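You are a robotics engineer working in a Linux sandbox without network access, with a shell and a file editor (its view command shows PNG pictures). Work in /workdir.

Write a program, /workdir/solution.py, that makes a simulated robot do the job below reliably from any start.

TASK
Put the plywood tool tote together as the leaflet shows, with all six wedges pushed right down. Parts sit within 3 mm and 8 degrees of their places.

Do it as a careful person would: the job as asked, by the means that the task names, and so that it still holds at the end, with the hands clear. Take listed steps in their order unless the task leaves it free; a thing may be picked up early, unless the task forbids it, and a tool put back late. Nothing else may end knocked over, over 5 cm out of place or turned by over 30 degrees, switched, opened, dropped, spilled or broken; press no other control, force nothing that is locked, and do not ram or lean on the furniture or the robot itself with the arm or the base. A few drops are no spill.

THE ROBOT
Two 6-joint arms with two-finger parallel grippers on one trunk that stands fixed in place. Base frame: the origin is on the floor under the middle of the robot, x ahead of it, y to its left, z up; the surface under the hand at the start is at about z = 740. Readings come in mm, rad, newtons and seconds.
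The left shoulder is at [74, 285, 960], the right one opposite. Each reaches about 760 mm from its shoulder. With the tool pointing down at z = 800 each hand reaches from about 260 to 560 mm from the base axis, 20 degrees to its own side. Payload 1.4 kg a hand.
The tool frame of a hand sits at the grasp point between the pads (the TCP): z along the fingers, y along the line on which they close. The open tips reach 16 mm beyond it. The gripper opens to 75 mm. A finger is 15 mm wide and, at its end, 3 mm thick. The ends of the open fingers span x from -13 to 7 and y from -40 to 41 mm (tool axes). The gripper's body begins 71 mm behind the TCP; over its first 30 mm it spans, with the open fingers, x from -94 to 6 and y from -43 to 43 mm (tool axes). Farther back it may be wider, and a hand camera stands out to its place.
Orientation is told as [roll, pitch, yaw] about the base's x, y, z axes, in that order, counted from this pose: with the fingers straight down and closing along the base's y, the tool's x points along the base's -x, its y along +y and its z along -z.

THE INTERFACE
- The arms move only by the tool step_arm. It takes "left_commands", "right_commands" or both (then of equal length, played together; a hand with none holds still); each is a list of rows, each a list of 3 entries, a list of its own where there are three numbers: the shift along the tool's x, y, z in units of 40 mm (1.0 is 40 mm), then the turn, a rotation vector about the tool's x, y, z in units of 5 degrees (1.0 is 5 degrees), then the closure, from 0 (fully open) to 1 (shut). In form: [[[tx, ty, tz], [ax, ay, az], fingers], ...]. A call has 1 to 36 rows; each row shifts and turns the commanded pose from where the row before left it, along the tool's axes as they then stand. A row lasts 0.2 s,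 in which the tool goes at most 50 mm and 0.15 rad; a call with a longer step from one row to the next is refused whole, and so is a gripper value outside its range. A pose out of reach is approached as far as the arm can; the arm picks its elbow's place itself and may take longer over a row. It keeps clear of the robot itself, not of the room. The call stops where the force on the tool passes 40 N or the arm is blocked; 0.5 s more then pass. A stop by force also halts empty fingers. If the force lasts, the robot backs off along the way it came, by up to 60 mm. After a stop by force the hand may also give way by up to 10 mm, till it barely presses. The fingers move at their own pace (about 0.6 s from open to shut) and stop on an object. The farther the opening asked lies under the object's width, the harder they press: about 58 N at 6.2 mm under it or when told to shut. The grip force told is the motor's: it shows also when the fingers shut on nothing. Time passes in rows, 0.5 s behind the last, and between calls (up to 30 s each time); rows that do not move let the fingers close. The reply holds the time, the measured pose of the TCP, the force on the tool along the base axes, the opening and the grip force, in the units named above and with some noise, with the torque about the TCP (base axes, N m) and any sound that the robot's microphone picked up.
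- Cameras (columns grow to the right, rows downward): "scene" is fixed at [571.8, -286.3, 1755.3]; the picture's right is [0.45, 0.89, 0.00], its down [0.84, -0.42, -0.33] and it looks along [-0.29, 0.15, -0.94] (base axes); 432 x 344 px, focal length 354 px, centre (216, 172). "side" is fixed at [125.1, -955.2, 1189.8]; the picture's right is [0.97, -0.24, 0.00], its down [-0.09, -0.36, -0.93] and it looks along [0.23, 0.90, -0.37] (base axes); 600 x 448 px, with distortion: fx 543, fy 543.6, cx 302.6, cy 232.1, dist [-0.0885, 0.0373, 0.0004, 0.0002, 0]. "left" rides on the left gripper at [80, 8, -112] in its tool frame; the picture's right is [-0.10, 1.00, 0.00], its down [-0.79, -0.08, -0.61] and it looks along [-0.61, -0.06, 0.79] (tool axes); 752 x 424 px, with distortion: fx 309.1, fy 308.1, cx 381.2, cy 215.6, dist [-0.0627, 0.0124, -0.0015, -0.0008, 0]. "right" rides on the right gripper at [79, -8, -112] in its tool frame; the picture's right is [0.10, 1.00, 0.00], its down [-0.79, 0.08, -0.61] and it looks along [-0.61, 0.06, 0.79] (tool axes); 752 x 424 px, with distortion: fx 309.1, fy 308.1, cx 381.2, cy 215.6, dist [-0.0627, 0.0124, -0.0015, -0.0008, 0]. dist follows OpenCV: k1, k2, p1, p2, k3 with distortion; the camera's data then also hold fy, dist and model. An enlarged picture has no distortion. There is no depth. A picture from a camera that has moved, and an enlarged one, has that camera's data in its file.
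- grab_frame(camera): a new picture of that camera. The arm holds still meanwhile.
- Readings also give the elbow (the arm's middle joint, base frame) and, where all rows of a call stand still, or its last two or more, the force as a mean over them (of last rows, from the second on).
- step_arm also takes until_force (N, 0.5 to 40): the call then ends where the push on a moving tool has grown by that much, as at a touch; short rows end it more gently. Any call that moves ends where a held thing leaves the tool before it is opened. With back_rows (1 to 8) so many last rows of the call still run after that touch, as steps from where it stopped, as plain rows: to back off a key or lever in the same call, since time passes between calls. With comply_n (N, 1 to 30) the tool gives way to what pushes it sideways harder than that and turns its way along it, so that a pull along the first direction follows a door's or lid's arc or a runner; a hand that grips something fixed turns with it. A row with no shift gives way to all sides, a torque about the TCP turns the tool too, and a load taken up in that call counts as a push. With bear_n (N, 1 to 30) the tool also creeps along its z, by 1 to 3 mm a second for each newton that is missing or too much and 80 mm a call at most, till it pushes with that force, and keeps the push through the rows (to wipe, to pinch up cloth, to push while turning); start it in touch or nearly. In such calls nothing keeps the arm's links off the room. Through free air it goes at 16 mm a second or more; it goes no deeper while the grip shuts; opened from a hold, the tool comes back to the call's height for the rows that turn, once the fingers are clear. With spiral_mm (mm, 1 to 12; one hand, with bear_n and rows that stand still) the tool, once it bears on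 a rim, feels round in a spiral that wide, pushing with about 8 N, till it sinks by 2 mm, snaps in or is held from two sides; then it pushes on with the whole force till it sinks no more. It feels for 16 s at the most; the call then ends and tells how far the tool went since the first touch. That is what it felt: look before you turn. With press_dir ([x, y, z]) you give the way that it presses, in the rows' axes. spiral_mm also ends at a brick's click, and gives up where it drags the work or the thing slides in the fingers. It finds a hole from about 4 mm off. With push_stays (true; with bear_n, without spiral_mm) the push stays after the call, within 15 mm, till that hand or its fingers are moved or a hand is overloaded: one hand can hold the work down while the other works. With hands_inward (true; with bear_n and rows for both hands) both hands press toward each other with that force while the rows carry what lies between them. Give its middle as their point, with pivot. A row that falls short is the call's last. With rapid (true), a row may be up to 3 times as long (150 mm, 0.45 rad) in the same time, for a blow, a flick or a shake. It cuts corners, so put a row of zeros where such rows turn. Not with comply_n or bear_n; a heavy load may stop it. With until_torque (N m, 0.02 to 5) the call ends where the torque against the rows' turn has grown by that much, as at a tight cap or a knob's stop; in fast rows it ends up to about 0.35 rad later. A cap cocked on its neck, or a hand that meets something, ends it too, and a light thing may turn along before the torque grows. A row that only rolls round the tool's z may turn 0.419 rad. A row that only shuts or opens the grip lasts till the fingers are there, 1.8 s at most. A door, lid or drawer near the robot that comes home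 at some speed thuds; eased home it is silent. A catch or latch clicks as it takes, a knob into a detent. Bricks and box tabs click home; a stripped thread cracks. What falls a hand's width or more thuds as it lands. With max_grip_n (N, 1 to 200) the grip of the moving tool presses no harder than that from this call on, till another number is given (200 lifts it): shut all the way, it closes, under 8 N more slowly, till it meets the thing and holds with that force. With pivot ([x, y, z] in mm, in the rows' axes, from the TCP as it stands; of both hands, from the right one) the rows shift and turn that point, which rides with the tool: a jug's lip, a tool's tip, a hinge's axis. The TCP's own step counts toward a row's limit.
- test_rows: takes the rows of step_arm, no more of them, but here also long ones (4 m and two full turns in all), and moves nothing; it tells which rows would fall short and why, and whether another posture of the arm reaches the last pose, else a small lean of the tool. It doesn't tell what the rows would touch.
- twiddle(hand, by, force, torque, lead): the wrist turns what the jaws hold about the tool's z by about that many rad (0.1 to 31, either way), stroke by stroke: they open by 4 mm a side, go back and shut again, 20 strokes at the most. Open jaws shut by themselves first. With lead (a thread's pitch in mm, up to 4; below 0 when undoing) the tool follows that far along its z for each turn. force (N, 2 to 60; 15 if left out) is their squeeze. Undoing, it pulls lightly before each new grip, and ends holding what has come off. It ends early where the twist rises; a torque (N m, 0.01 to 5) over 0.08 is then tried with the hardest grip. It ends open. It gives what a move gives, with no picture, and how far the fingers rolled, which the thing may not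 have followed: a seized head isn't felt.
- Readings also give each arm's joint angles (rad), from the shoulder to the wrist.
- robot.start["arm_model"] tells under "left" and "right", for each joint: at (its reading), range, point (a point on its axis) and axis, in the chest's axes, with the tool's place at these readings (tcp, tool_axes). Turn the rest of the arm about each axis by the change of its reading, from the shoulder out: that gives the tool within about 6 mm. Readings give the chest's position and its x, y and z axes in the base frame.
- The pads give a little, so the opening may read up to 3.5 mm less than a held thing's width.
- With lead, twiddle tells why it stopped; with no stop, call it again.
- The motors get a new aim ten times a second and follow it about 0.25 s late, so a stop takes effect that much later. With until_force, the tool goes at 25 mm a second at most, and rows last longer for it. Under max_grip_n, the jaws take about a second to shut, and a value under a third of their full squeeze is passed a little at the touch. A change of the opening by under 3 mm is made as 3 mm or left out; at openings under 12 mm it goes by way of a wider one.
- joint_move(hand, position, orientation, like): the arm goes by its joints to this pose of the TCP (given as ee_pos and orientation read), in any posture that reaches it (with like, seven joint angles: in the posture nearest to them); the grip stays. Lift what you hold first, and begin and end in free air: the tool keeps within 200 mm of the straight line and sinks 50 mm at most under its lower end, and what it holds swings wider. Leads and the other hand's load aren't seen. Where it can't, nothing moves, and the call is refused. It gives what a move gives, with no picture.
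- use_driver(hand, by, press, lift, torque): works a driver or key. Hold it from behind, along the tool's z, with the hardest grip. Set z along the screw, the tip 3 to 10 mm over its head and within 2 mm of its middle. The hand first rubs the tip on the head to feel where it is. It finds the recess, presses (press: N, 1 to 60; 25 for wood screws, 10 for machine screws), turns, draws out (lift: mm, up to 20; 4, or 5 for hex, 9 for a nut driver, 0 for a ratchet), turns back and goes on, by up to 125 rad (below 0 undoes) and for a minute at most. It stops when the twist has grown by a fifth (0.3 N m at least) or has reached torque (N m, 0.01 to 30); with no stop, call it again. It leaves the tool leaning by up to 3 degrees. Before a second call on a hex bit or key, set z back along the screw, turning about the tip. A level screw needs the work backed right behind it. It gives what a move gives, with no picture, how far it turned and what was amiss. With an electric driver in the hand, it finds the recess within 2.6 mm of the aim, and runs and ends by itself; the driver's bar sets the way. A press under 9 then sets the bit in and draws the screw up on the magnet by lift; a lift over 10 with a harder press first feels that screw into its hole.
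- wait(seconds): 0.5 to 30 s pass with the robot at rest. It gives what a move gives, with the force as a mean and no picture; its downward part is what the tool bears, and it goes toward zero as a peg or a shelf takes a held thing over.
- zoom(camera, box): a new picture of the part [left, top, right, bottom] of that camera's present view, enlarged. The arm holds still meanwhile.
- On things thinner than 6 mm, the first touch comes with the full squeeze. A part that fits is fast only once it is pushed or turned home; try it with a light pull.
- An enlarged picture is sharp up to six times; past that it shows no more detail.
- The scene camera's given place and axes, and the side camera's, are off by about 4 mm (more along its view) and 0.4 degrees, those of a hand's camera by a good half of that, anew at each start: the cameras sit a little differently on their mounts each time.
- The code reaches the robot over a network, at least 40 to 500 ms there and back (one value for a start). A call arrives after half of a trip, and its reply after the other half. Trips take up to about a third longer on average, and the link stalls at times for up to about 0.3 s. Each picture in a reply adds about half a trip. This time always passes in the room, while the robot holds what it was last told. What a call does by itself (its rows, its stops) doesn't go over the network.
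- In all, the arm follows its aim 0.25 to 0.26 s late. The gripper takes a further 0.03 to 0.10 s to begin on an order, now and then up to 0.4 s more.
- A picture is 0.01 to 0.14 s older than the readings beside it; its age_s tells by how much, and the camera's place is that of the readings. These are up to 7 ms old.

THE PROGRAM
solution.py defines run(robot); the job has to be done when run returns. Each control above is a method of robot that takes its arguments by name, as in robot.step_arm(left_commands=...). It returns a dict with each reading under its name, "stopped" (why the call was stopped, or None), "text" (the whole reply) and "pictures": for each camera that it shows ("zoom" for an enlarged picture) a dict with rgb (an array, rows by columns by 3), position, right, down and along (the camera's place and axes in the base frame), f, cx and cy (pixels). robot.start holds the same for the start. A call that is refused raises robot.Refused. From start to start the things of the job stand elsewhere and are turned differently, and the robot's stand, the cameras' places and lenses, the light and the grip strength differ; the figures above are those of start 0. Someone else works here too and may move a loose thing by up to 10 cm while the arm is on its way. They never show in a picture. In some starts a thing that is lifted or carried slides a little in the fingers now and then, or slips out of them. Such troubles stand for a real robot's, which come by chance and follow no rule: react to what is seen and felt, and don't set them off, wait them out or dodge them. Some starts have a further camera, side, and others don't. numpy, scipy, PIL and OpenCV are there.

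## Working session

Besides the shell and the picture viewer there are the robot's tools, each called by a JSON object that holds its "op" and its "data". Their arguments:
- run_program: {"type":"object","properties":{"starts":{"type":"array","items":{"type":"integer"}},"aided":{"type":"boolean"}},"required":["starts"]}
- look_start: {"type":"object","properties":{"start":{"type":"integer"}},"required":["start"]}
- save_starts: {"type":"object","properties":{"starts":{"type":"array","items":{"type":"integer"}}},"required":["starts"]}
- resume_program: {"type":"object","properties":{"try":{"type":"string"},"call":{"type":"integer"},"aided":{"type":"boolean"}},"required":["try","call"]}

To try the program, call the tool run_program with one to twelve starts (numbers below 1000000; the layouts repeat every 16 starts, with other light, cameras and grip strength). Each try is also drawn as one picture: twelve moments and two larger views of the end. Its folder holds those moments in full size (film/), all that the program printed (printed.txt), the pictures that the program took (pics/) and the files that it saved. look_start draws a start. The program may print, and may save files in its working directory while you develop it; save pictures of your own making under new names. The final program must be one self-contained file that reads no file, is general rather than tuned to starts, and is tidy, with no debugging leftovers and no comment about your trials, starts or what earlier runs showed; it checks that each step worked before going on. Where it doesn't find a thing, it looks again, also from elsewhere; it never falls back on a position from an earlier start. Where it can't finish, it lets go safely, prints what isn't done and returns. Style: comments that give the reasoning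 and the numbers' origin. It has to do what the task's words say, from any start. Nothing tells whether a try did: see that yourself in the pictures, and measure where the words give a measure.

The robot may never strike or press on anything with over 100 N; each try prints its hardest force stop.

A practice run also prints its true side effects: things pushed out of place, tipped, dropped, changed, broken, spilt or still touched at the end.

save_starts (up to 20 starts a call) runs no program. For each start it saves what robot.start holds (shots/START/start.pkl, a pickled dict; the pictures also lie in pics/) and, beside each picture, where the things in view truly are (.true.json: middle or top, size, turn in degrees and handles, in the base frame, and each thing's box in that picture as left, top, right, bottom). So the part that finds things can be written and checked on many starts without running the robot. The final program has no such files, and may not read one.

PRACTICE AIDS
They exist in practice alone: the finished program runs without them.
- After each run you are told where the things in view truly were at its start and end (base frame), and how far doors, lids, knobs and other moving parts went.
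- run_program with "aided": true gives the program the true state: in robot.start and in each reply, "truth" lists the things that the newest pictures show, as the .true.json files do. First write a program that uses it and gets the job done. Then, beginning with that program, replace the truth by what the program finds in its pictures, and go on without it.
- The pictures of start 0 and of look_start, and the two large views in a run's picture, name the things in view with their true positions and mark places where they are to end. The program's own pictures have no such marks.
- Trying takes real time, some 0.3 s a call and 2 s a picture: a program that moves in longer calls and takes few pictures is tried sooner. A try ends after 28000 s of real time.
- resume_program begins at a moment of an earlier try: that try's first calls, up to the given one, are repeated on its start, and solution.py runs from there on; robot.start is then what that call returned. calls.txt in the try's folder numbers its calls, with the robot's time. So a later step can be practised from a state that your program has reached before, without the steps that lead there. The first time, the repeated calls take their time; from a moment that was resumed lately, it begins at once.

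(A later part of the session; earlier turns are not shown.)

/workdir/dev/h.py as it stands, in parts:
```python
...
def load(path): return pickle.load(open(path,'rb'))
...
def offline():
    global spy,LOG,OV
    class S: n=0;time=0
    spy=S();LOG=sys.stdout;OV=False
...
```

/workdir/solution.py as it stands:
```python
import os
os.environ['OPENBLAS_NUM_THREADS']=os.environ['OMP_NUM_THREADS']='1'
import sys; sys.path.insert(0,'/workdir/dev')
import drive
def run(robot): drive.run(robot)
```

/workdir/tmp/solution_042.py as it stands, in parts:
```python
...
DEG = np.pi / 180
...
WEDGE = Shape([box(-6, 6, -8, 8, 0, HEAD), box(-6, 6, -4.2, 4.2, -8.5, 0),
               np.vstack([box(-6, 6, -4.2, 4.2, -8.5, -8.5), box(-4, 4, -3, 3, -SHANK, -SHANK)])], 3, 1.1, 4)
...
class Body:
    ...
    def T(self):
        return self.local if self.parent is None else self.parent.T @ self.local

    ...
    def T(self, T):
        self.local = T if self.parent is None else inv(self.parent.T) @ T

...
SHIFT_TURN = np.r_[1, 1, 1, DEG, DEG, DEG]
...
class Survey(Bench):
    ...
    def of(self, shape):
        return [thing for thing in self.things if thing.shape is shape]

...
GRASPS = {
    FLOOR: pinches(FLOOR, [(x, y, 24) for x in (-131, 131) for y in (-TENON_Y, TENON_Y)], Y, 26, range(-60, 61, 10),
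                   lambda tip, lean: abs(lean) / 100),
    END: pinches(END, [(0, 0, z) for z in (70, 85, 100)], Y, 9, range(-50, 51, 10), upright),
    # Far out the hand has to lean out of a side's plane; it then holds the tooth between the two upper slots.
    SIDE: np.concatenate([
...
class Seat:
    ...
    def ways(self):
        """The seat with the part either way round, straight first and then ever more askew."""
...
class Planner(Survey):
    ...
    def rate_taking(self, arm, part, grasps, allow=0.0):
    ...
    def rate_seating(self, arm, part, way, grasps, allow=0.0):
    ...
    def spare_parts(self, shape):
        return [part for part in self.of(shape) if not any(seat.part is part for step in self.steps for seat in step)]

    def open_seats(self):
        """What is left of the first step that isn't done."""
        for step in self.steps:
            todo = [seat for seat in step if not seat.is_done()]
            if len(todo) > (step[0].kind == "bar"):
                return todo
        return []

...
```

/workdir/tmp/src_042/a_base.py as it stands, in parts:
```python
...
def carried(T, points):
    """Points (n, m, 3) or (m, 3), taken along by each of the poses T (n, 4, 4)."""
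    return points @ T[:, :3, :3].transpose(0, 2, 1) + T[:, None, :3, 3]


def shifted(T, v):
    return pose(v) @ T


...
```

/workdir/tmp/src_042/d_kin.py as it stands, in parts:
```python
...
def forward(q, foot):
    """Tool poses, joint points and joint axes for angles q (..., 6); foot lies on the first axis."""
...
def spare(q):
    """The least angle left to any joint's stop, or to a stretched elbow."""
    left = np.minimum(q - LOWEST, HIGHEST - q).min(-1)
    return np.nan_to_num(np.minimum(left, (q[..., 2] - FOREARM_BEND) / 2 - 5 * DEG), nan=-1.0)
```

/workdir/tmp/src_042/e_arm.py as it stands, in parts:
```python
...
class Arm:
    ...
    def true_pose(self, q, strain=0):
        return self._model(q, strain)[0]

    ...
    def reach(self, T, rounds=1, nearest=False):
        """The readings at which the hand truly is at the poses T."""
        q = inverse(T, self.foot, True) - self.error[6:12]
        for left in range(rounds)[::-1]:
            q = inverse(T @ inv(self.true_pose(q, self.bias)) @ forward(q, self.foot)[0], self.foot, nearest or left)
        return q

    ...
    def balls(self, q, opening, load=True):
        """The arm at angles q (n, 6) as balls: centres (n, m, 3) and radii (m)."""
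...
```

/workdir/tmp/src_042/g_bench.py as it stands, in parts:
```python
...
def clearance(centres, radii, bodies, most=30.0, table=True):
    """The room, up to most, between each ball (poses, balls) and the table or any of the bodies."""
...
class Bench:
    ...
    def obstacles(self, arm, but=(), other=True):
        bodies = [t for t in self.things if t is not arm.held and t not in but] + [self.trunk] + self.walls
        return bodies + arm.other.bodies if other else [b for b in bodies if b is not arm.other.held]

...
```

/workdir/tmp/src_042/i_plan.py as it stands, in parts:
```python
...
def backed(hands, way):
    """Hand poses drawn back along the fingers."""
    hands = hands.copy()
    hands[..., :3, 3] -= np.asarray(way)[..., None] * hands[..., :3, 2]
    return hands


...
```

```bash
cd /workdir; cp tmp/solution_042.py solution.py; C=150 ./sl 044_start204 | grep -e ===== -e SLIDE -e TROUB -e LOST -e FOUND | cut -c1-140 | head -34; cd dev; cat > t71.py <<'EOF'
from h import *
offline()
b=load(sorted(glob.glob('/workdir/runs/044_start204/end_*.pkl'))[0])
w=b.spare_parts(WEDGE)[0]
print([ (x.T[:3,3].round(),x.parent and x.parent.name) for x in b.of(WEDGE)]);print(w.T,w.local,b.block.T[:3,3],b.trunk.T[:3,3])
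for arm in b.arms: print(arm.side,(arm.error.reshape(6,6)/np.array([SHIFT_TURN,[DEG]*6,[DEG]*6,[DEG]*6,SHIFT_TURN,SHIFT_TURN])).round(1)[[0,1,4]])
G=GRASPS[WEDGE]
for allow in (0,.6,1):
    for arm in b.arms:
        c=b.rate_taking(arm,w,G,allow);print(allow,arm.side,np.isfinite(c).sum(),c.min(),'seat',[np.isfinite(b.rate_seating(arm,w,way,G,allow)).sum() for way in b.open_seats()[0].ways()[:2]])
EOF
python t71.py
```

```text
[ 19 23.9] ===== block [197. -42. 768.] part [ 240. -160. 761.] right 1.7 left 0.0 ask 0.6 lean 8 w 12.0 [40.5][27.5][13.7][0.] left[-0.5] (
[ 47 66.7] ===== block [ 204. -227. 768.] part [199. 11. 761.] right 1.8 left 0.0 ask 0.0 lean 15 w 12.0 [39.3][26.3][26.][13.6][0.] left[-0
[ 75 99.0] SLIDE [32. -0.] 3 cost [4.2] 0.7 right floor 0.1 
[ 94 127.5] ===== end [369. 40. 740.] part [317. 279. 749.] left 1.8 left 0 ask 0.0 lean 20 w 9.0  d0.21 [52.8 53.1][45.8 45.9][11.6 11.3][0
[ 133 188.3] ===== end [ 369. -169. 740.] part [ 320. -498. 749.] right 1.8 left 0 ask 0.0 lean 20 w 9.0  d0.22 [54.8 54.3][45.6 45.6][ 9.9 
[ 170 239.9] ===== table [ 315. -283. 761.] part [200. -87. 768.] right 0.7 left 0 ask 0.0 lean 10 w 12.0 [19.][-0.2] left[-0.4] (51, 1.0)
[ 194 300.7] ===== wedge [ 339. -181. 776.] part [ 313. -284. 761.] right 3.5 left 0.0 ask 0.0 lean 25 w 16.0  d0.45 [39.7][26.7][26.4][15.]
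[ 239 365.5] ===== table [308. 408. 761.] part [197. -43. 767.] left 0.7 left 0 ask 0.0 lean 10 w 12.0 [20.3][0.4] left[0.1] (45, 1.0)
[ 263 426.2] ===== wedge [399. 50. 776.] part [308. 409. 761.] left 5.4 left 0.0 ask 0.6 lean 25 w 16.0  d0.61 [41.8][27.8][25.8][13.7][1.8]
[ 304 481.7] ===== table [ 278. -563. 761.] part [ 208. -273. 768.] right 0.7 left 0 ask 0.0 lean 15 w 12.0 [21.1][0.5] left[0.2] (45, 1.0)
[ 327 539.8] ===== wedge [ 397. -182. 776.] part [ 277. -562. 761.] right 4.4 left 0.0 ask 0.0 lean 5 w 16.0  d2.0888959482343807 [41.9][25.
[ 370 597.3] ===== table [497. 403. 761.] part [ 201. -135. 768.] left 2.3 left 0 ask 0.0 lean 25 w 12.0 [23.9][0.6] left[0.3] (59, 0.98)
[ 393 657.7] ===== wedge [338. 50. 776.] part [495. 400. 761.] left 5.7 left 14 ask 3.3 lean 46 w 16.0  d0.22 [39.3][27.2][14.3][9.9][8.3] l
[ 441 727.9] ===== side [423. -65. 776.] part [ 341. -444. 749.] right 1.0 left 0 ask 0.0 lean 10 w 9.0 
[ 484 785.2] ===== side [311. -65. 776.] part [337. 226. 749.] left 0.9 left 0 ask 0.0 lean 10 w 9.0  d0.42 [76.5 78.5][59.4 59.3][47.9 48.7
[ 523 840.9] ===== divider [366. -31. 776.] part [355. 177. 749.] left 0.9 left 0 ask 0.0 lean 20 w 9.0  d0.32 [76.2 77.1][58.6 58.4][47.9 4
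[ 564 897.4] ===== divider [367. -98. 776.] part [ 361. -393. 749.] right 0.7 left 0 ask 0.0 lean 10 w 9.0  d0.32 [76.4 75.5][58.3 58.3][48.
[ 605 954.6] ===== bar [366. -65. 866.] part [495. -85. 767.] right 1.1 left 0 ask 0.0 lean 10 w 20.0  d0.41 [266.2][252.2][244.3]
[ 666 1036.8] ===== wedge [ 365. -180. 876.] part [ 202. -180. 768.] right 5.6 left 6.0 ask 1.7 lean 6 w 12.0  d0.21 [42.4][26.1][13.][6.7][
[ 734 1128.5] SLIDE [8. 1.] 0 cost [1.] 0.7 right floor 1.2 
[ 755 1164.0] SLIDE [7. 3.] 0 cost [1.] 0.7 right floor 1.3 
[ 775 1193.8] SLIDE [6. 0.] 0 cost [0.9] 0.6 right floor 1.2 
[ 793 1219.3] SLIDE [5. 1.] -1 cost [0.9] 0.6 right floor 1.3 
[ 811 1244.7] SLIDE [5. 6.] -1 cost [0.9] 0.6 right floor 1.3 
[ 830 1271.9] SLIDE [5. 5.] -1 cost [0.9] 0.6 right floor 1.3 
[ 848 1297.6] TROUBLE no hand can bring a wedge to its place 
[ 854 1297.6] SLIDE [6. 6.] -1 cost [0.9] 0.6 right floor 1.3 
[ 872 1327.3] TROUBLE no hand can bring a wedge to its place 
[ 878 1327.3] TROUBLE no hand can bring a wedge to its place 
[ 884 1327.3] TROUBLE no hand can bring a wedge to its place 
[ 890 1327.3] TROUBLE no hand can bring a wedge to its place 
[(array([ 401., -179.,  776.]), 'floor'), (array([ 372., -180.,  874.]), 'bar'), (array([ 341., -181.,  776.]), 'floor'), (array([336.,  51., 776.]), 'floor'), (array([396.,  53., 776.]), 'floor'), (array([ 205., -226.,  768.]), 'block')]
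[[  -0.05   -1.      0.01  204.5 ]
 [   1.     -0.05    0.01 -225.65]
 [  -0.01    0.01    1.    767.86]
 [   0.      0.      0.      1.  ]] [[  1.     0.     0.01 -68.89]
 [ -0.     1.    -0.01  -0.74]
 [ -0.01   0.01   1.    27.86]
 [  0.     0.     0.     1.  ]] [ 200.41 -156.87  740.  ] [ -0.   -0.  960.1]
left [[-0.2  0.5 -0.9  0.2 -1.3  0. ]
 [ 0.1  0.6  0.5  1.6 -1.2 -0.2]
 [ 0.2 -0.1 -2.   0.2 -0.1  0. ]]
right [[-17.5  -4.1   0.9  -0.1  -0.5  -0.1]
 [ -0.2   0.2  -0.1  -1.6   0.8   3.1]
 [  0.1  -0.2  -1.9   0.1  -0.2   0. ]]
0 left 0 inf seat [np.int64(76), np.int64(76)]
0 right 0 inf seat [np.int64(6), np.int64(6)]
0.6 left 0 inf seat [np.int64(108), np.int64(108)]
0.6 right 0 inf seat [np.int64(22), np.int64(22)]
1 left 0 inf seat [np.int64(140), np.int64(140)]
1 right 0 inf seat [np.int64(27), np.int64(27)]
```

```bash
cd /workdir/dev; cat > t72.py <<'EOF'
from h import *
offline()
b=load(sorted(glob.glob('/workdir/runs/044_start204/end_*.pkl'))[0])
w=b.spare_parts(WEDGE)[0];G=GRASPS[WEDGE]
for arm in b.arms:
    bodies=b.obstacles(arm,[w],other=False)
    hands=w.T@G['come'];wide=G['span']+G['gape']
    stages=[(backed(hands,s*(G['depth']+HOVER)),wide) for s in (0,1)]+[(shifted(hands,30*Z),G['width'])]
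    sp=np.array([spare(arm.reach(H))/DEG for H,_ in stages])
    ok=sp[0]>0;print(arm.side,ok.sum(),(sp>0).all(0).sum())
    rows=[]
    for k in np.where((sp>-3).all(0))[0]:
        r=[]
        for grp in ([b.trunk],[x for x in bodies if x is not b.trunk]):
            m=[]
            for H,o in stages:
                c,rad=arm.balls(arm.reach(H[k:k+1]),o[k:k+1],load=False)
                need=np.minimum(1.2+.06*norm(c-carried(H[k:k+1],FINGERTIP*Z[None]),axis=2),14)
                m.append((clearance(c,rad,grp)-need).min())
            r.append(np.round(m))
        rows.append((min(min(r[0]),min(r[1]),sp[:,k].min()),k,sp[:,k].round(),r))
    for _,k,s,r in sorted(rows,key=lambda r:-r[0])[:6]:
        q=arm.reach(hands[k]);print(k,'spare',s,'trunk',r[0],'rest',r[1],'q',(q/DEG).round(),'z',hands[k][:3,2].round(2),'off',(arm.true_pose(q)-forward(q,arm.foot)[0])[:3,3].round())
print(b.scene.T[:3,3])
EOF
python t72.py; cat ../runs/044_start204/pics/000_scene.json | cut -c1-200; grep " fit " ../runs/044_start204/log.txt | head -12 | cut -c1-260
```

```text
left 146 84
131 spare [13. 15. 11.] trunk [-6.  9. 10.] rest [11. 16. 16.] q [-74.  62.  50.  45.  -5.  12.] z [ 0.01 -0.35 -0.94] off [ -2.  15. -12.]
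133 spare [20. 22. 18.] trunk [-6.  7.  8.] rest [11. 16. 16.] q [-74.  56.  63.  33.  -6.  12.] z [ 0.01 -0.43 -0.9 ] off [ -2.  15. -13.]
211 spare [5. 7. 1.] trunk [-6. 11.  7.] rest [ 6. 16. 16.] q [-75.  70.  34.  57.  -4.  12.] z [ 0.   -0.27 -0.96] off [ -2.  14. -11.]
293 spare [ 5.  6. -0.] trunk [-6. 11. 12.] rest [12. 16. 16.] q [-74.  70.  33.  59.  -4.  12.] z [ 0.   -0.27 -0.96] off [ -2.  14. -11.]
295 spare [14. 16. 12.] trunk [-6.  9. 10.] rest [11. 16. 16.] q [-74.  61.  52.  44.  -5.  12.] z [ 0.01 -0.35 -0.94] off [ -2.  15. -12.]
297 spare [21. 23. 19.] trunk [-6.  7.  8.] rest [11. 16. 16.] q [-74.  55.  65.  32.  -6.  12.] z [ 0.01 -0.43 -0.9 ] off [ -2.  15. -13.]
right 483 420
110 spare [18. 22. 22.] trunk [-4. 10.  9.] rest [11. 16. 16.] q [  9.  -5. 157.  27.  29. -86.] z [-0.03  0.49 -0.87] off [-12.  -4.   4.]
112 spare [18. 25. 22.] trunk [-4. 11.  9.] rest [11. 16. 16.] q [ 14.  -6. 157.  27.  24. -81.] z [-0.03  0.42 -0.91] off [-13.  -3.   4.]
114 spare [19. 26. 23.] trunk [-4. 11. 11.] rest [12. 16. 16.] q [ 19.  -6. 156.  27.  18. -76.] z [-0.02  0.33 -0.94] off [-13.  -2.   4.]
116 spare [21. 27. 24.] trunk [-4. 12. 12.] rest [12. 16. 16.] q [ 24.  -5. 154.  27.  13. -71.] z [-0.02  0.25 -0.97] off [-13.  -2.   4.]
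118 spare [22. 28. 26.] trunk [-4. 12. 11.] rest [12. 16. 16.] q [ 29.  -3. 153.  28.   8. -67.] z [-0.02  0.17 -0.99] off [-14.  -1.   3.]
121 spare [18. 25. 22.] trunk [-4. 12.  9.] rest [13. 16. 16.] q [  6.  -3. 157.  29.   4.  90.] z [-0.01  0.08 -1.  ] off [-7. -2.  4.]
[ 129.32  136.12 1806.42]
{"position": [131.6, 133.8, 1799.7], "right": [-0.8038, -0.5949, 0.0], "down": [-0.5762, 0.7787, -0.2483], "along": [0.1477, -0.1996, -0.9687], "f": 401.0, "cx": 216.0, "cy": 172.0, "age_s": 0.084}
[   4    8.7]   fit 0004_1 s 0.0s  | flo325/70
[   5    8.7]   fit 0005_2 s 0.0s floor:[0.9,1.1,0.0][0.0,0.0,-0.4] | flo195/85 blo191/81
[   6    8.7]   fit 0006_3 s 0.1s  | flo115/78 res92/82
[   7    8.7]   fit 0007_4 s 0.1s floor:[0.9,-1.7,0.0][0.0,0.0,-0.2] | flo128/80 hol240/83
[   8    8.7]   fit 0008_5 s 0.0s floor:[-0.4,1.9,0.0][0.0,0.0,0.0] block:[-0.4,1.5,0.0][0.0,0.0,-0.2] | flo44/75 hol225/76
[   8    8.7]   fit 0008_6 sssss 0.4s floor:[1.1,-1.5,0.0][0.0,0.0,0.1] block:[0.4,-1.7,0.0][0.0,0.0,0.1] rest:[2.2,-0.2,0.0][0.0,0.0,-0.0] holde:[0.8,1.6,0.0][0.0,0.0,-0.0] holde:[0.7,-3.4,0.0][0.0,0.0,0.0] | flo810/84 blo344/87 res183/85 hol275/89 hol252/89
[  17   19.9]   fit 0017_7 l 0.2s left:[-4.3,4.1,2.0][0.8,2.3,0.8] | flo142/94
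[  19   23.9]   fit 0019_8 r 0.1s right:[-7.9,-5.7,-1.4][-1.1,0.0,-3.1] | flo112/89
[  24   37.8]   fit 0024_9 rr 0.2s rest:[-0.3,-1.1,0.0][0.0,0.0,-0.3] holde:[-1.6,-0.6,0.0][0.0,0.0,-0.4] wedge:[1.2,-0.2,0.0][0.0,0.0,-0.2] wedge:[0.6,1.6,0.0][0.0,0.0,0.1] right:[-6.1,4.0,0.7][1.2,0.4,0.0] | flo256/97
[  26   40.6]   fit 0026_0 r 0.1s  | flo60/98
[  28   43.4]   fit 0028_1 r 0.1s  | flo57/93
[  31   46.8]   fit 0031_2 r 0.1s  | flo73/97 wed48/92
```

```bash
cd /workdir && ls && ls src dev && wc -l src/*.py && cat dev/t71.py dev/t72.py
```

```text
build.py
dev
lg
mont.py
pics
runs
shots
sl
solution.py
src
start0
tmp
tr.py
unlog.py
dev:
__pycache__
basic.py
cfg.py
chk.py
crop.py
crop2.py
drive.py
e1.py
e2.py
e3.py
e4.py
ed.py
exp1.py
h.py
kin.py
lib.py
ortho.py
plot.py
raw.py
sc.py
stub.py
t1.py
t10.py
t11.py
t12.py
t13.py
t14.py
t15.py
t16.py
t17.py
t18.py
t2.py
t20.py
t21.py
t22.py
t23.py
t24.py
t25.py
t26.py
t27.py
t28.py
t29.py
t3.py
t30.py
t31.py
t32.py
t33.py
t34.py
t35.py
t36.py
t37.py
t38.py
t39.py
t4.py
t40.py
t41.py
t42.py
t43.py
t44.py
t45.py
t46.py
t5.py
t50.py
t51.py
t52.py
t53.py
t54.py
t55.py
t56.py
t57.py
t58.py
t59.py
t6.py
t60.py
t61.py
t62.py
t63.py
t64.py
t65.py
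t66.py
t67.py
t7.py
t70.py
t71.py
t72.py
t8.py
t9.py

src:
a_base.py
b_shapes.py
c_fit.py
d_kin.py
e_arm.py
f_find.py
g_bench.py
h_survey.py
i_plan.py
j_work.py
k_job.py
   109 src/a_base.py
   163 src/b_shapes.py
   269 src/c_fit.py
    66 src/d_kin.py
   370 src/e_arm.py
   213 src/f_find.py
   301 src/g_bench.py
   216 src/h_survey.py
   517 src/i_plan.py
   463 src/j_work.py
   446 src/k_job.py
  3133 total
from h import *
offline()
b=load(sorted(glob.glob('/workdir/runs/044_start204/end_*.pkl'))[0])
w=b.spare_parts(WEDGE)[0]
print([ (x.T[:3,3].round(),x.parent and x.parent.name) for x in b.of(WEDGE)]);print(w.T,w.local,b.block.T[:3,3],b.trunk.T[:3,3])
for arm in b.arms: print(arm.side,(arm.error.reshape(6,6)/np.array([SHIFT_TURN,[DEG]*6,[DEG]*6,[DEG]*6,SHIFT_TURN,SHIFT_TURN])).round(1)[[0,1,4]])
G=GRASPS[WEDGE]
for allow in (0,.6,1):
    for arm in b.arms:
        c=b.rate_taking(arm,w,G,allow);print(allow,arm.side,np.isfinite(c).sum(),c.min(),'seat',[np.isfinite(b.rate_seating(arm,w,way,G,allow)).sum() for way in b.open_seats()[0].ways()[:2]])
from h import *
offline()
b=load(sorted(glob.glob('/workdir/runs/044_start204/end_*.pkl'))[0])
w=b.spare_parts(WEDGE)[0];G=GRASPS[WEDGE]
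for arm in b.arms:
    bodies=b.obstacles(arm,[w],other=False)
    hands=w.T@G['come'];wide=G['span']+G['gape']
    stages=[(backed(hands,s*(G['depth']+HOVER)),wide) for s in (0,1)]+[(shifted(hands,30*Z),G['width'])]
    sp=np.array([spare(arm.reach(H))/DEG for H,_ in stages])
    ok=sp[0]>0;print(arm.side,ok.sum(),(sp>0).all(0).sum())
    rows=[]
    for k in np.where((sp>-3).all(0))[0]:
        r=[]
        for grp in ([b.trunk],[x for x in bodies if x is not b.trunk]):
            m=[]
            for H,o in stages:
                c,rad=arm.balls(arm.reach(H[k:k+1]),o[k:k+1],load=False)
                need=np.minimum(1.2+.06*norm(c-carried(H[k:k+1],FINGERTIP*Z[None]),axis=2),14)
                m.append((clearance(c,rad,grp)-need).min())
            r.append(np.round(m))
        rows.append((min(min(r[0]),min(r[1]),sp[:,k].min()),k,sp[:,k].round(),r))
    for _,k,s,r in sorted(rows,key=lambda r:-r[0])[:6]:
        q=arm.reach(hands[k]);print(k,'spare',s,'trunk',r[0],'rest',r[1],'q',(q/DEG).round(),'z',hands[k][:3,2].round(2),'off',(arm.true_pose(q)-forward(q,arm.foot)[0])[:3,3].round())
print(b.scene.T[:3,3])
```

```bash
cd /workdir && cat src/g_bench.py
```

```text
# ---------------------------------------------------------------------------
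# The bench: what is known to be on it, looking at it, and moving over it
# ---------------------------------------------------------------------------

# What the joints' clearances leave a built-in part: mm along and degrees about its own axes.
# The bar has no shoulders, and slides lengthwise at a touch.
PLAY = {END: ((0.5, 0.5, 0), (0.3, 0, 0.3)), SIDE: ((0.5, 0.6, 0.2), (0.7, 0, 0.3)),
        DIVIDER: ((0.6, 0.6, 0.2), (0.7, 0, 0.4)), BAR: ((3.0, 0.6, 0.4), (0, 0, 0.3)),
        WEDGE: ((0.4, 0.3, 0.3), (0, 0, 0))}


def clearance(centres, radii, bodies, most=30.0, table=True):
    """The room, up to most, between each ball (poses, balls) and the table or any of the bodies."""
    points, radii = centres.reshape(-1, 3), np.tile(radii, len(centres))
    room = np.minimum(points[:, 2] - TABLE - radii, most) if table else np.full(len(points), float(most))
    low, high = points.min(0) - most - radii.max(), points.max(0) + most + radii.max()
    for body in bodies:
        T, shape = body.T, body.shape
        middle = apply(T, shape.middle)
        if norm(middle - np.clip(middle, low, high)) < shape.radius:
            local = apply(inv(T), points)
            near = np.maximum(shape.low - local, local - shape.high).max(1) - radii < most
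            if near.any():
                room[near] = np.minimum(room[near], shape.distance(local[near]) - radii[near])
    return room.reshape(centres.shape[:2])


def travel_time(a, b):
    """A rough measure, in rad, of the way between angles."""
    return (np.abs(a - b) * (1.5, 1.5, 1.2, 1, 1, 1)).max(-1)


class Bench:
    def __init__(self, robot):
        start = robot.start
        self.robot = robot
        self.arms = left, right = Arm(robot, "left"), Arm(robot, "right")
        left.other, right.other = right, left
        self.scene = Body("scene", None, camera_pose(start["pictures"]["scene"]))
        self.lenses = {name: lens_of(start["pictures"][name]) for name in ("scene", "left", "right")}
        self.trunk = Body("trunk", TRUNK, pose(start["chest position"]), margin=5)
        for camera in (self.scene, left.camera, right.camera):
            camera.tan = usual_tan(Picture(start["pictures"][camera.name], camera))
        self.things = []
        self.floor = self.block = self.rest = self.bar = None
        self.walls = []         # what the arms keep behind at either side of the table
        self.table_top = None   # the least and the greatest x and y at which the table surely is
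        self.steps = []         # the seats of each step of the leaflet
        self.waiting = None     # a part that has been put down only to be taken in another grip
        self.missing = []       # parts that have gone astray, each where it was last known
        self.doubted = set()    # things that a picture has not shown in their place
        self.random = np.random.default_rng(0)

    # Looking

    def group(self, root):
        return [thing for thing in self.things if thing.rides_on(root)]

    def hiders(self):
        return self.things + [self.trunk] + self.arms[0].bodies + self.arms[1].bodies

    def zoom_box(self, camera, points, margin):
        """The part of the camera's picture that holds the points with margin mm around them."""
        whole = Picture(self.lenses[camera.name], camera)
        pixels, depth = whole.project(np.atleast_2d(points))
        low, high = pixels.min(0), pixels.max(0)
        share = ((high - low + 2 * margin * whole.f / max(depth.min(), 50)) / whole.size).max()
        half = np.clip(share, 1 / 6, 1) * whole.size / 2        # a picture is sharp up to six times
        middle = np.clip((low + high) / 2, half, whole.size - half)
        return np.r_[middle - half, middle + half].round()

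    def picture(self, camera, points=None, margin=30):
        if points is None:
            return Picture(self.robot.grab_frame(camera=camera.name)["pictures"][camera.name], camera)
        box = self.zoom_box(camera, points, margin).astype(int).tolist()
        return Picture(self.robot.zoom(camera=camera.name, box=box)["pictures"]["zoom"], camera)

    def imagined(self, camera, points=None, margin=30):
        lens = self.lenses[camera.name]
        if points is not None:
            box = self.zoom_box(camera, points, margin)
            times = lens["size"][0] / (box[2] - box[0])
            lens = {"f": lens["f"] * times, "cx": (lens["cx"] - box[0]) * times, "cy": (lens["cy"] - box[1]) * times,
                    "size": lens["size"]}
        return Picture(lens, camera)

    def in_view(self, pictures):
        return [thing for thing in self.things if thing.shape is not LEAFLET and any(
            p.within(*p.project(apply(thing.T, thing.shape.outline))).sum() > 3 for p in pictures)]

    def count_seen(self, picture, body):
        """How many of the body's edge points the picture should show."""
        return len(Fit([picture], [body], self.hiders(), {}, 0)._points(picture)[0])

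    def freedoms(self, pictures, shown, free):
        """Besides the free bodies, the hands are loose, the tote's parts have their play, and
        the things on the table are a little loose even where nothing has moved them."""
        # One that isn't level leans on something, and is loose all ways.
        bases = {t: on_table(1.5, 0.75) if np.abs(t.T[2, :3]).max() > 1 - 1e-9 else loose(1.5, 1.0)
                 for t in self.things if t.parent is None and any(s.rides_on(t) for s in shown)}
        bases.update({t: loose(*PLAY[t.shape], t.T) for t in shown if t.home is not None})
        bases.update({a.hand: a.looseness() for a in self.arms
                      if a.held in shown or any(p.camera is a.camera for p in pictures)})
        return {**bases, **free}

    def fit(self, pictures, free=None, tries=2):
        """Puts the hands, the free bodies and all else in view where the pictures show them."""
        shown, free = self.in_view(pictures), free or {}
        if not shown:
            raise Trouble("nothing known is in view")
        for part in shown:
            if part.home is not None and part not in free:
                part.local = part.home
        bases = self.freedoms(pictures, shown, free)
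        fit = Fit(pictures, shown, self.hiders(), bases, tries)
        pushed = {root: self.pushed_to(fit, root) for root in bases if root in self.things and root.parent is None}
        if any(T is not None for T in pushed.values()):
            fit.undo()
            for root, T in pushed.items():
                root.T = root.T if T is None else T
            fit = Fit(pictures, shown, self.hiders(), bases, tries)
        for arm in self.arms:
            if arm.hand in bases:
                arm.learn(bases[arm.hand], *fit.result(arm.hand))
        bar = self.bar
        if bar in shown and bar.home is not None and bar not in free and fit.result(bar)[1][0, 0] < 0.25 ** 2:
            bar.home = shifted(bar.home, X * (bar.local - bar.home)[0, 3])      # its slide is seen clearly
        if fit.agrees(shown, 100, 0.65):        # a fit that is good as a whole also shows what has gone from its place
            self.doubted |= {t for t in shown if fit.seen(t)[0] >= 25 and fit.seen(t)[1] < 0.35}
            self.doubted -= {t for t in shown if fit.agrees([t], 25, 0.6)}
        return fit

    def pushed_to(self, fit, root):
        """Where a thing is, if the fit found few of its edges and clearly more are found up to 30 mm away.
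        A few edges, or far ones, also fit in wrong places, so the new place has to be fixed to about a mm."""
        group = [thing for thing in fit.shown if thing.rides_on(root)]
        count, share = fit.seen(*group)
        if count < 25 or share > 0.7:
            return None
        wider = Fit(fit.pictures, group, self.hiders(), {root: on_table(11, 25 if root.shape is WEDGE else 4)}, 4)
        T = root.T
        wider.undo()
        sure = np.prod(wider.seen(*group)) > count * share + 15 and np.diag(wider.spread)[:2].max() < 0.11 ** 2
        return T if sure and wider.agrees(group, 25, max(share + 0.15, 0.62)) else None

    # Moving

    def obstacles(self, arm, but=(), other=True):
        bodies = [t for t in self.things if t is not arm.held and t not in but] + [self.trunk] + self.walls
        return bodies + arm.other.bodies if other else [b for b in bodies if b is not arm.other.held]

    def room(self, arm, q, bodies, table=True):
        """The least room round the arm and what it holds, at each of the angles q."""
        return clearance(*arm.balls(q, arm.opening), bodies, table=table).min(1)

    def raised(self, arm, q, height):
        """Angles that have the hand so much higher, drawn in as far as that needs."""
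        T = forward(q, arm.foot)[0]
        inward = unit((arm.foot - T[:3, 3]) * (1, 1, 0))
        tried = inverse(np.array([shifted(T, height * Z + back * inward) for back in range(0, 200, 20)]), arm.foot)
        good = spare(tried) > min(spare(q), 5 * DEG) - DEG
        return tried[good.argmax()] if good.any() else q

    def escape(self, arm, q, bodies):
        """Steps of a few mm out of a tight place, each the best of many for room and height, till 45 mm are free."""
        def merit(qs):
            room = clearance(*arm.balls(qs, arm.opening), bodies, 50).min(1)
            return room + 0.25 * forward(qs, arm.foot)[0][:, 2, 3], room

        steps = [q]
        while len(steps) < 25 and merit(steps[-1][None])[1][0] < 45:
            tried = steps[-1] + self.random.uniform(-1, 1, (120, 6)) * np.array([1, 1, 1.5, 2, 2, 3]) * DEG
            tried = np.vstack([steps[-1], tried[spare(tried) > min(spare(steps[-1]), 3 * DEG)]])
            steps.append(tried[merit(tried)[0].argmax()])
        return steps

    def room_below(self, arm, q, bodies, share=1.0):
        """The room round the held part at each of the angles q, were it to slide by that share of the grip's depth."""
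        points = carried(arm.true_pose(q) @ arm.held.local, arm.held.shape.outline[::2])
        points = np.hstack([points - k * share * min(arm.grasp["depth"], 85) * Z for k in (0.5, 1)])
        return clearance(points, np.zeros(points.shape[1]), bodies).min(1)

    def is_clear(self, arm, corners, bodies, sag=0.0):
        """Whether the way through the corners keeps 20 mm clear, or gains room from where it begins and ends. Except
        while it is lifted or lowered there, a held part also has to stay clear if it slides by the share sag."""
        path = np.vstack([corners[0]] + [np.linspace(a, b, int(travel_time(a, b) / (2.5 * DEG)) + 2)[1:]
                                         for a, b in zip(corners, corners[1:])])
        gone = np.r_[0, np.cumsum(travel_time(path[1:], path[:-1]))]
        if arm.held:        # if it slips out, it is to fall onto the table
            places = (forward(path, arm.foot)[0] @ arm.held.local)[:, :2] @ (*arm.held.shape.middle, 1)
            if places[:, 0].min() < min(places[0, 0], places[-1, 0], self.table_top[0, 0] + 70) - 15:
                return False
            between = np.minimum(norm(places - places[0], axis=1), norm(places - places[-1], axis=1)) > 25
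            if sag and between.any() and self.room_below(arm, path[between], bodies, sag).min() < 3:
                return False
        room = self.room(arm, path, bodies)
        return (room >= np.minimum(np.minimum(room[0] + 60 * gone, room[-1] + 60 * (gone[-1] - gone)), 20) - 1).all()

    def route(self, arm, goal, bodies):
        """Corners of a free way by the joints, or None. The straight way is tried first, then ever
        higher ones; then the same from outside the tight places at either end, and with detours."""
        for sag, tight in [(1, False), (0.5, False)] * bool(arm.held) + [(0, False), (0, True)]:
            if self.is_clear(arm, [arm.q, goal], bodies, sag):
                return [goal]
            out, back = (self.escape(arm, q, bodies) if tight else [q] for q in (arm.q, goal))
            ways = [[out[-1], self.raised(arm, out[-1], a), self.raised(arm, back[-1], b), back[-1]]
                    for a, b in itertools.product((0, 50, 110, 190), repeat=2)]
            spread = (0.35, 0.4, 0.3, 0.4, 0.4, 0.5)
            detours = [way[:2] + [(way[1] + way[2]) / 2 + self.random.normal(0, spread)] + way[2:]
                       for way in ways * 12 * tight]
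            for options in (ways, [way for way in detours if spare(way[2]) > 0.1]):
                for way in sorted(options, key=lambda w: travel_time(np.array(w[1:]), np.array(w[:-1])).sum()):
                    if self.is_clear(arm, way, bodies, sag):
                        say("      route sag", sag, tight)
                        return out[1:] + way[1:-1] + back[::-1]
        return None

    def go_by(self, arm, corners):
        if not corners:
            raise Trouble(f"the {arm.side} arm has no free way")
        bodies = self.obstacles(arm)
        must(arm.follow(corners, lambda qs: np.minimum(
            self.room(arm, qs, bodies), 15 + self.room_below(arm, qs, bodies).clip(0) if arm.held else np.inf)))

    def ready(self, arm, opening):
        """Sets the opening for the empty hand's next move. If it is close to something, it first backs off as it is."""
        bodies = self.obstacles(arm)
        if clearance(*arm.balls(arm.q, max(opening, arm.opening)), bodies).min() < 12:
            say("      back off", arm.side, self.room(arm, arm.q, bodies).round())
            self.go_by(arm, self.escape(arm, arm.q, bodies))
        arm.opening = opening

    def travel(self, arm, goal, unseen=()):
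        """Takes the arm to the angles, after sending the other away if that is in the way."""
        bodies = self.obstacles(arm) + list(unseen)
        corners = self.room(arm, goal, arm.other.bodies, table=False)[0] > 20 and self.route(arm, goal, bodies)
        if not corners and not arm.other.busy:
            self.park(arm.other)
            corners = self.route(arm, goal, bodies)
        self.go_by(arm, corners)

    def park(self, arm, swing=15):
        """Draws the arm in with the fingers down, 280 mm over the table, swung so far to its own side."""
        goal = np.array([arm.sign * swing, -20, 105, 85, 0, 0]) * DEG
        if arm.held:        # with a load it stays over the table, as far to that side as it can
            options = DEG * np.array([(arm.sign * a, -20 + 15 * k, 105 - 11 * k, 85 - 13 * k, 0, 0)
                                      for a in range(60, -31, -10) for k in range(5)])
            places = (forward(options, arm.foot)[0] @ arm.held.local @ (*arm.held.shape.middle, 1))[:, :2]
            able = ((places > self.table_top[0] + 70) & (places < self.table_top[1] - 70)).all(1)
            able &= self.room(arm, options, self.obstacles(arm)) > 25
            goal = options[able.argmax()] if able.any() else arm.q
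        else:
            self.ready(arm, arm.opening)
        if travel_time(arm.q, goal) > 4 * DEG:
            self.go_by(arm, self.route(arm, goal, self.obstacles(arm)))

    def viewpoints(self, arm, point, near, far, lowest):
        """Angles at which the hand's camera has the point in the free part of its picture."""
        count = 6000
        low, high = (-np.pi, lowest * DEG, -np.pi, -20 * DEG, -22 * DEG), (np.pi, np.pi / 2, np.pi, 0, 22 * DEG)
        azimuth, height, spin, tip, pan = self.random.uniform(low, high, (count, 5)).T
        toward = Rotation.from_euler("ZYZ", np.c_[azimuth, np.pi / 2 + height, spin])
        T = np.tile(np.eye(4), (count, 1, 1))
        T[:, :3, :3] = (toward * Rotation.from_euler("XY", np.c_[tip, pan])).as_matrix()
        T[:, :3, 3] = point - toward.apply(Z) * self.random.uniform(near, far, (count, 1))
        q = arm.reach(T @ inv(arm.camera.local))
        return q[spare(q) > 10 * DEG]

    def best_of(self, arm, options, is_free, cost, count=30):
        """Of the first options that are free, taken by their nearness, the one whose cost
        is least while the arm is imagined there."""
        way = travel_time(options, arm.q)
        order = np.argsort(way + self.random.uniform(0, 1.5, len(way)))
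        best, rated = (np.inf, None), 0
        for chunk in np.array_split(order[:1200], 40):
            for k in chunk[is_free(options[chunk])] if len(chunk) and rated < count else []:
                arm.show(options[k])
                best = min(best, (cost() + 0.15 * way[k], k), key=lambda b: b[0])
                rated += 1
        arm.show(arm.q, arm.aim - arm.q)
        return None if best[1] is None else options[best[1]]

    def go_and_see(self, arm, points, near, far, lowest=45, unknown=0):
        """Brings the hand's camera to where it sees most of the points. Things not found yet may be so high."""
        def missed():
            view = self.imagined(arm.camera)
            seen = view.within(*view.project(points), 15) & unhidden(arm.camera.T[:3, 3], points, self.hiders())
            return 4 * (1 - seen.mean())

        if not arm.held:
            self.ready(arm, 75)
        unseen = [Body("", Shape([box(150, 900, -700, 700, TABLE - 50, TABLE + unknown)]))] if unknown else []
        bodies = self.obstacles(arm, other=arm.other.busy) + unseen
        q = self.best_of(arm, self.viewpoints(arm, points.mean(0), near, far, lowest),
                         lambda qs: self.room(arm, qs, bodies) > 25, missed, 60)
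        if q is None:
            raise Trouble(f"the {arm.side} camera can't get a view")
        self.travel(arm, q, unseen)
        return self.picture(arm.camera)
```

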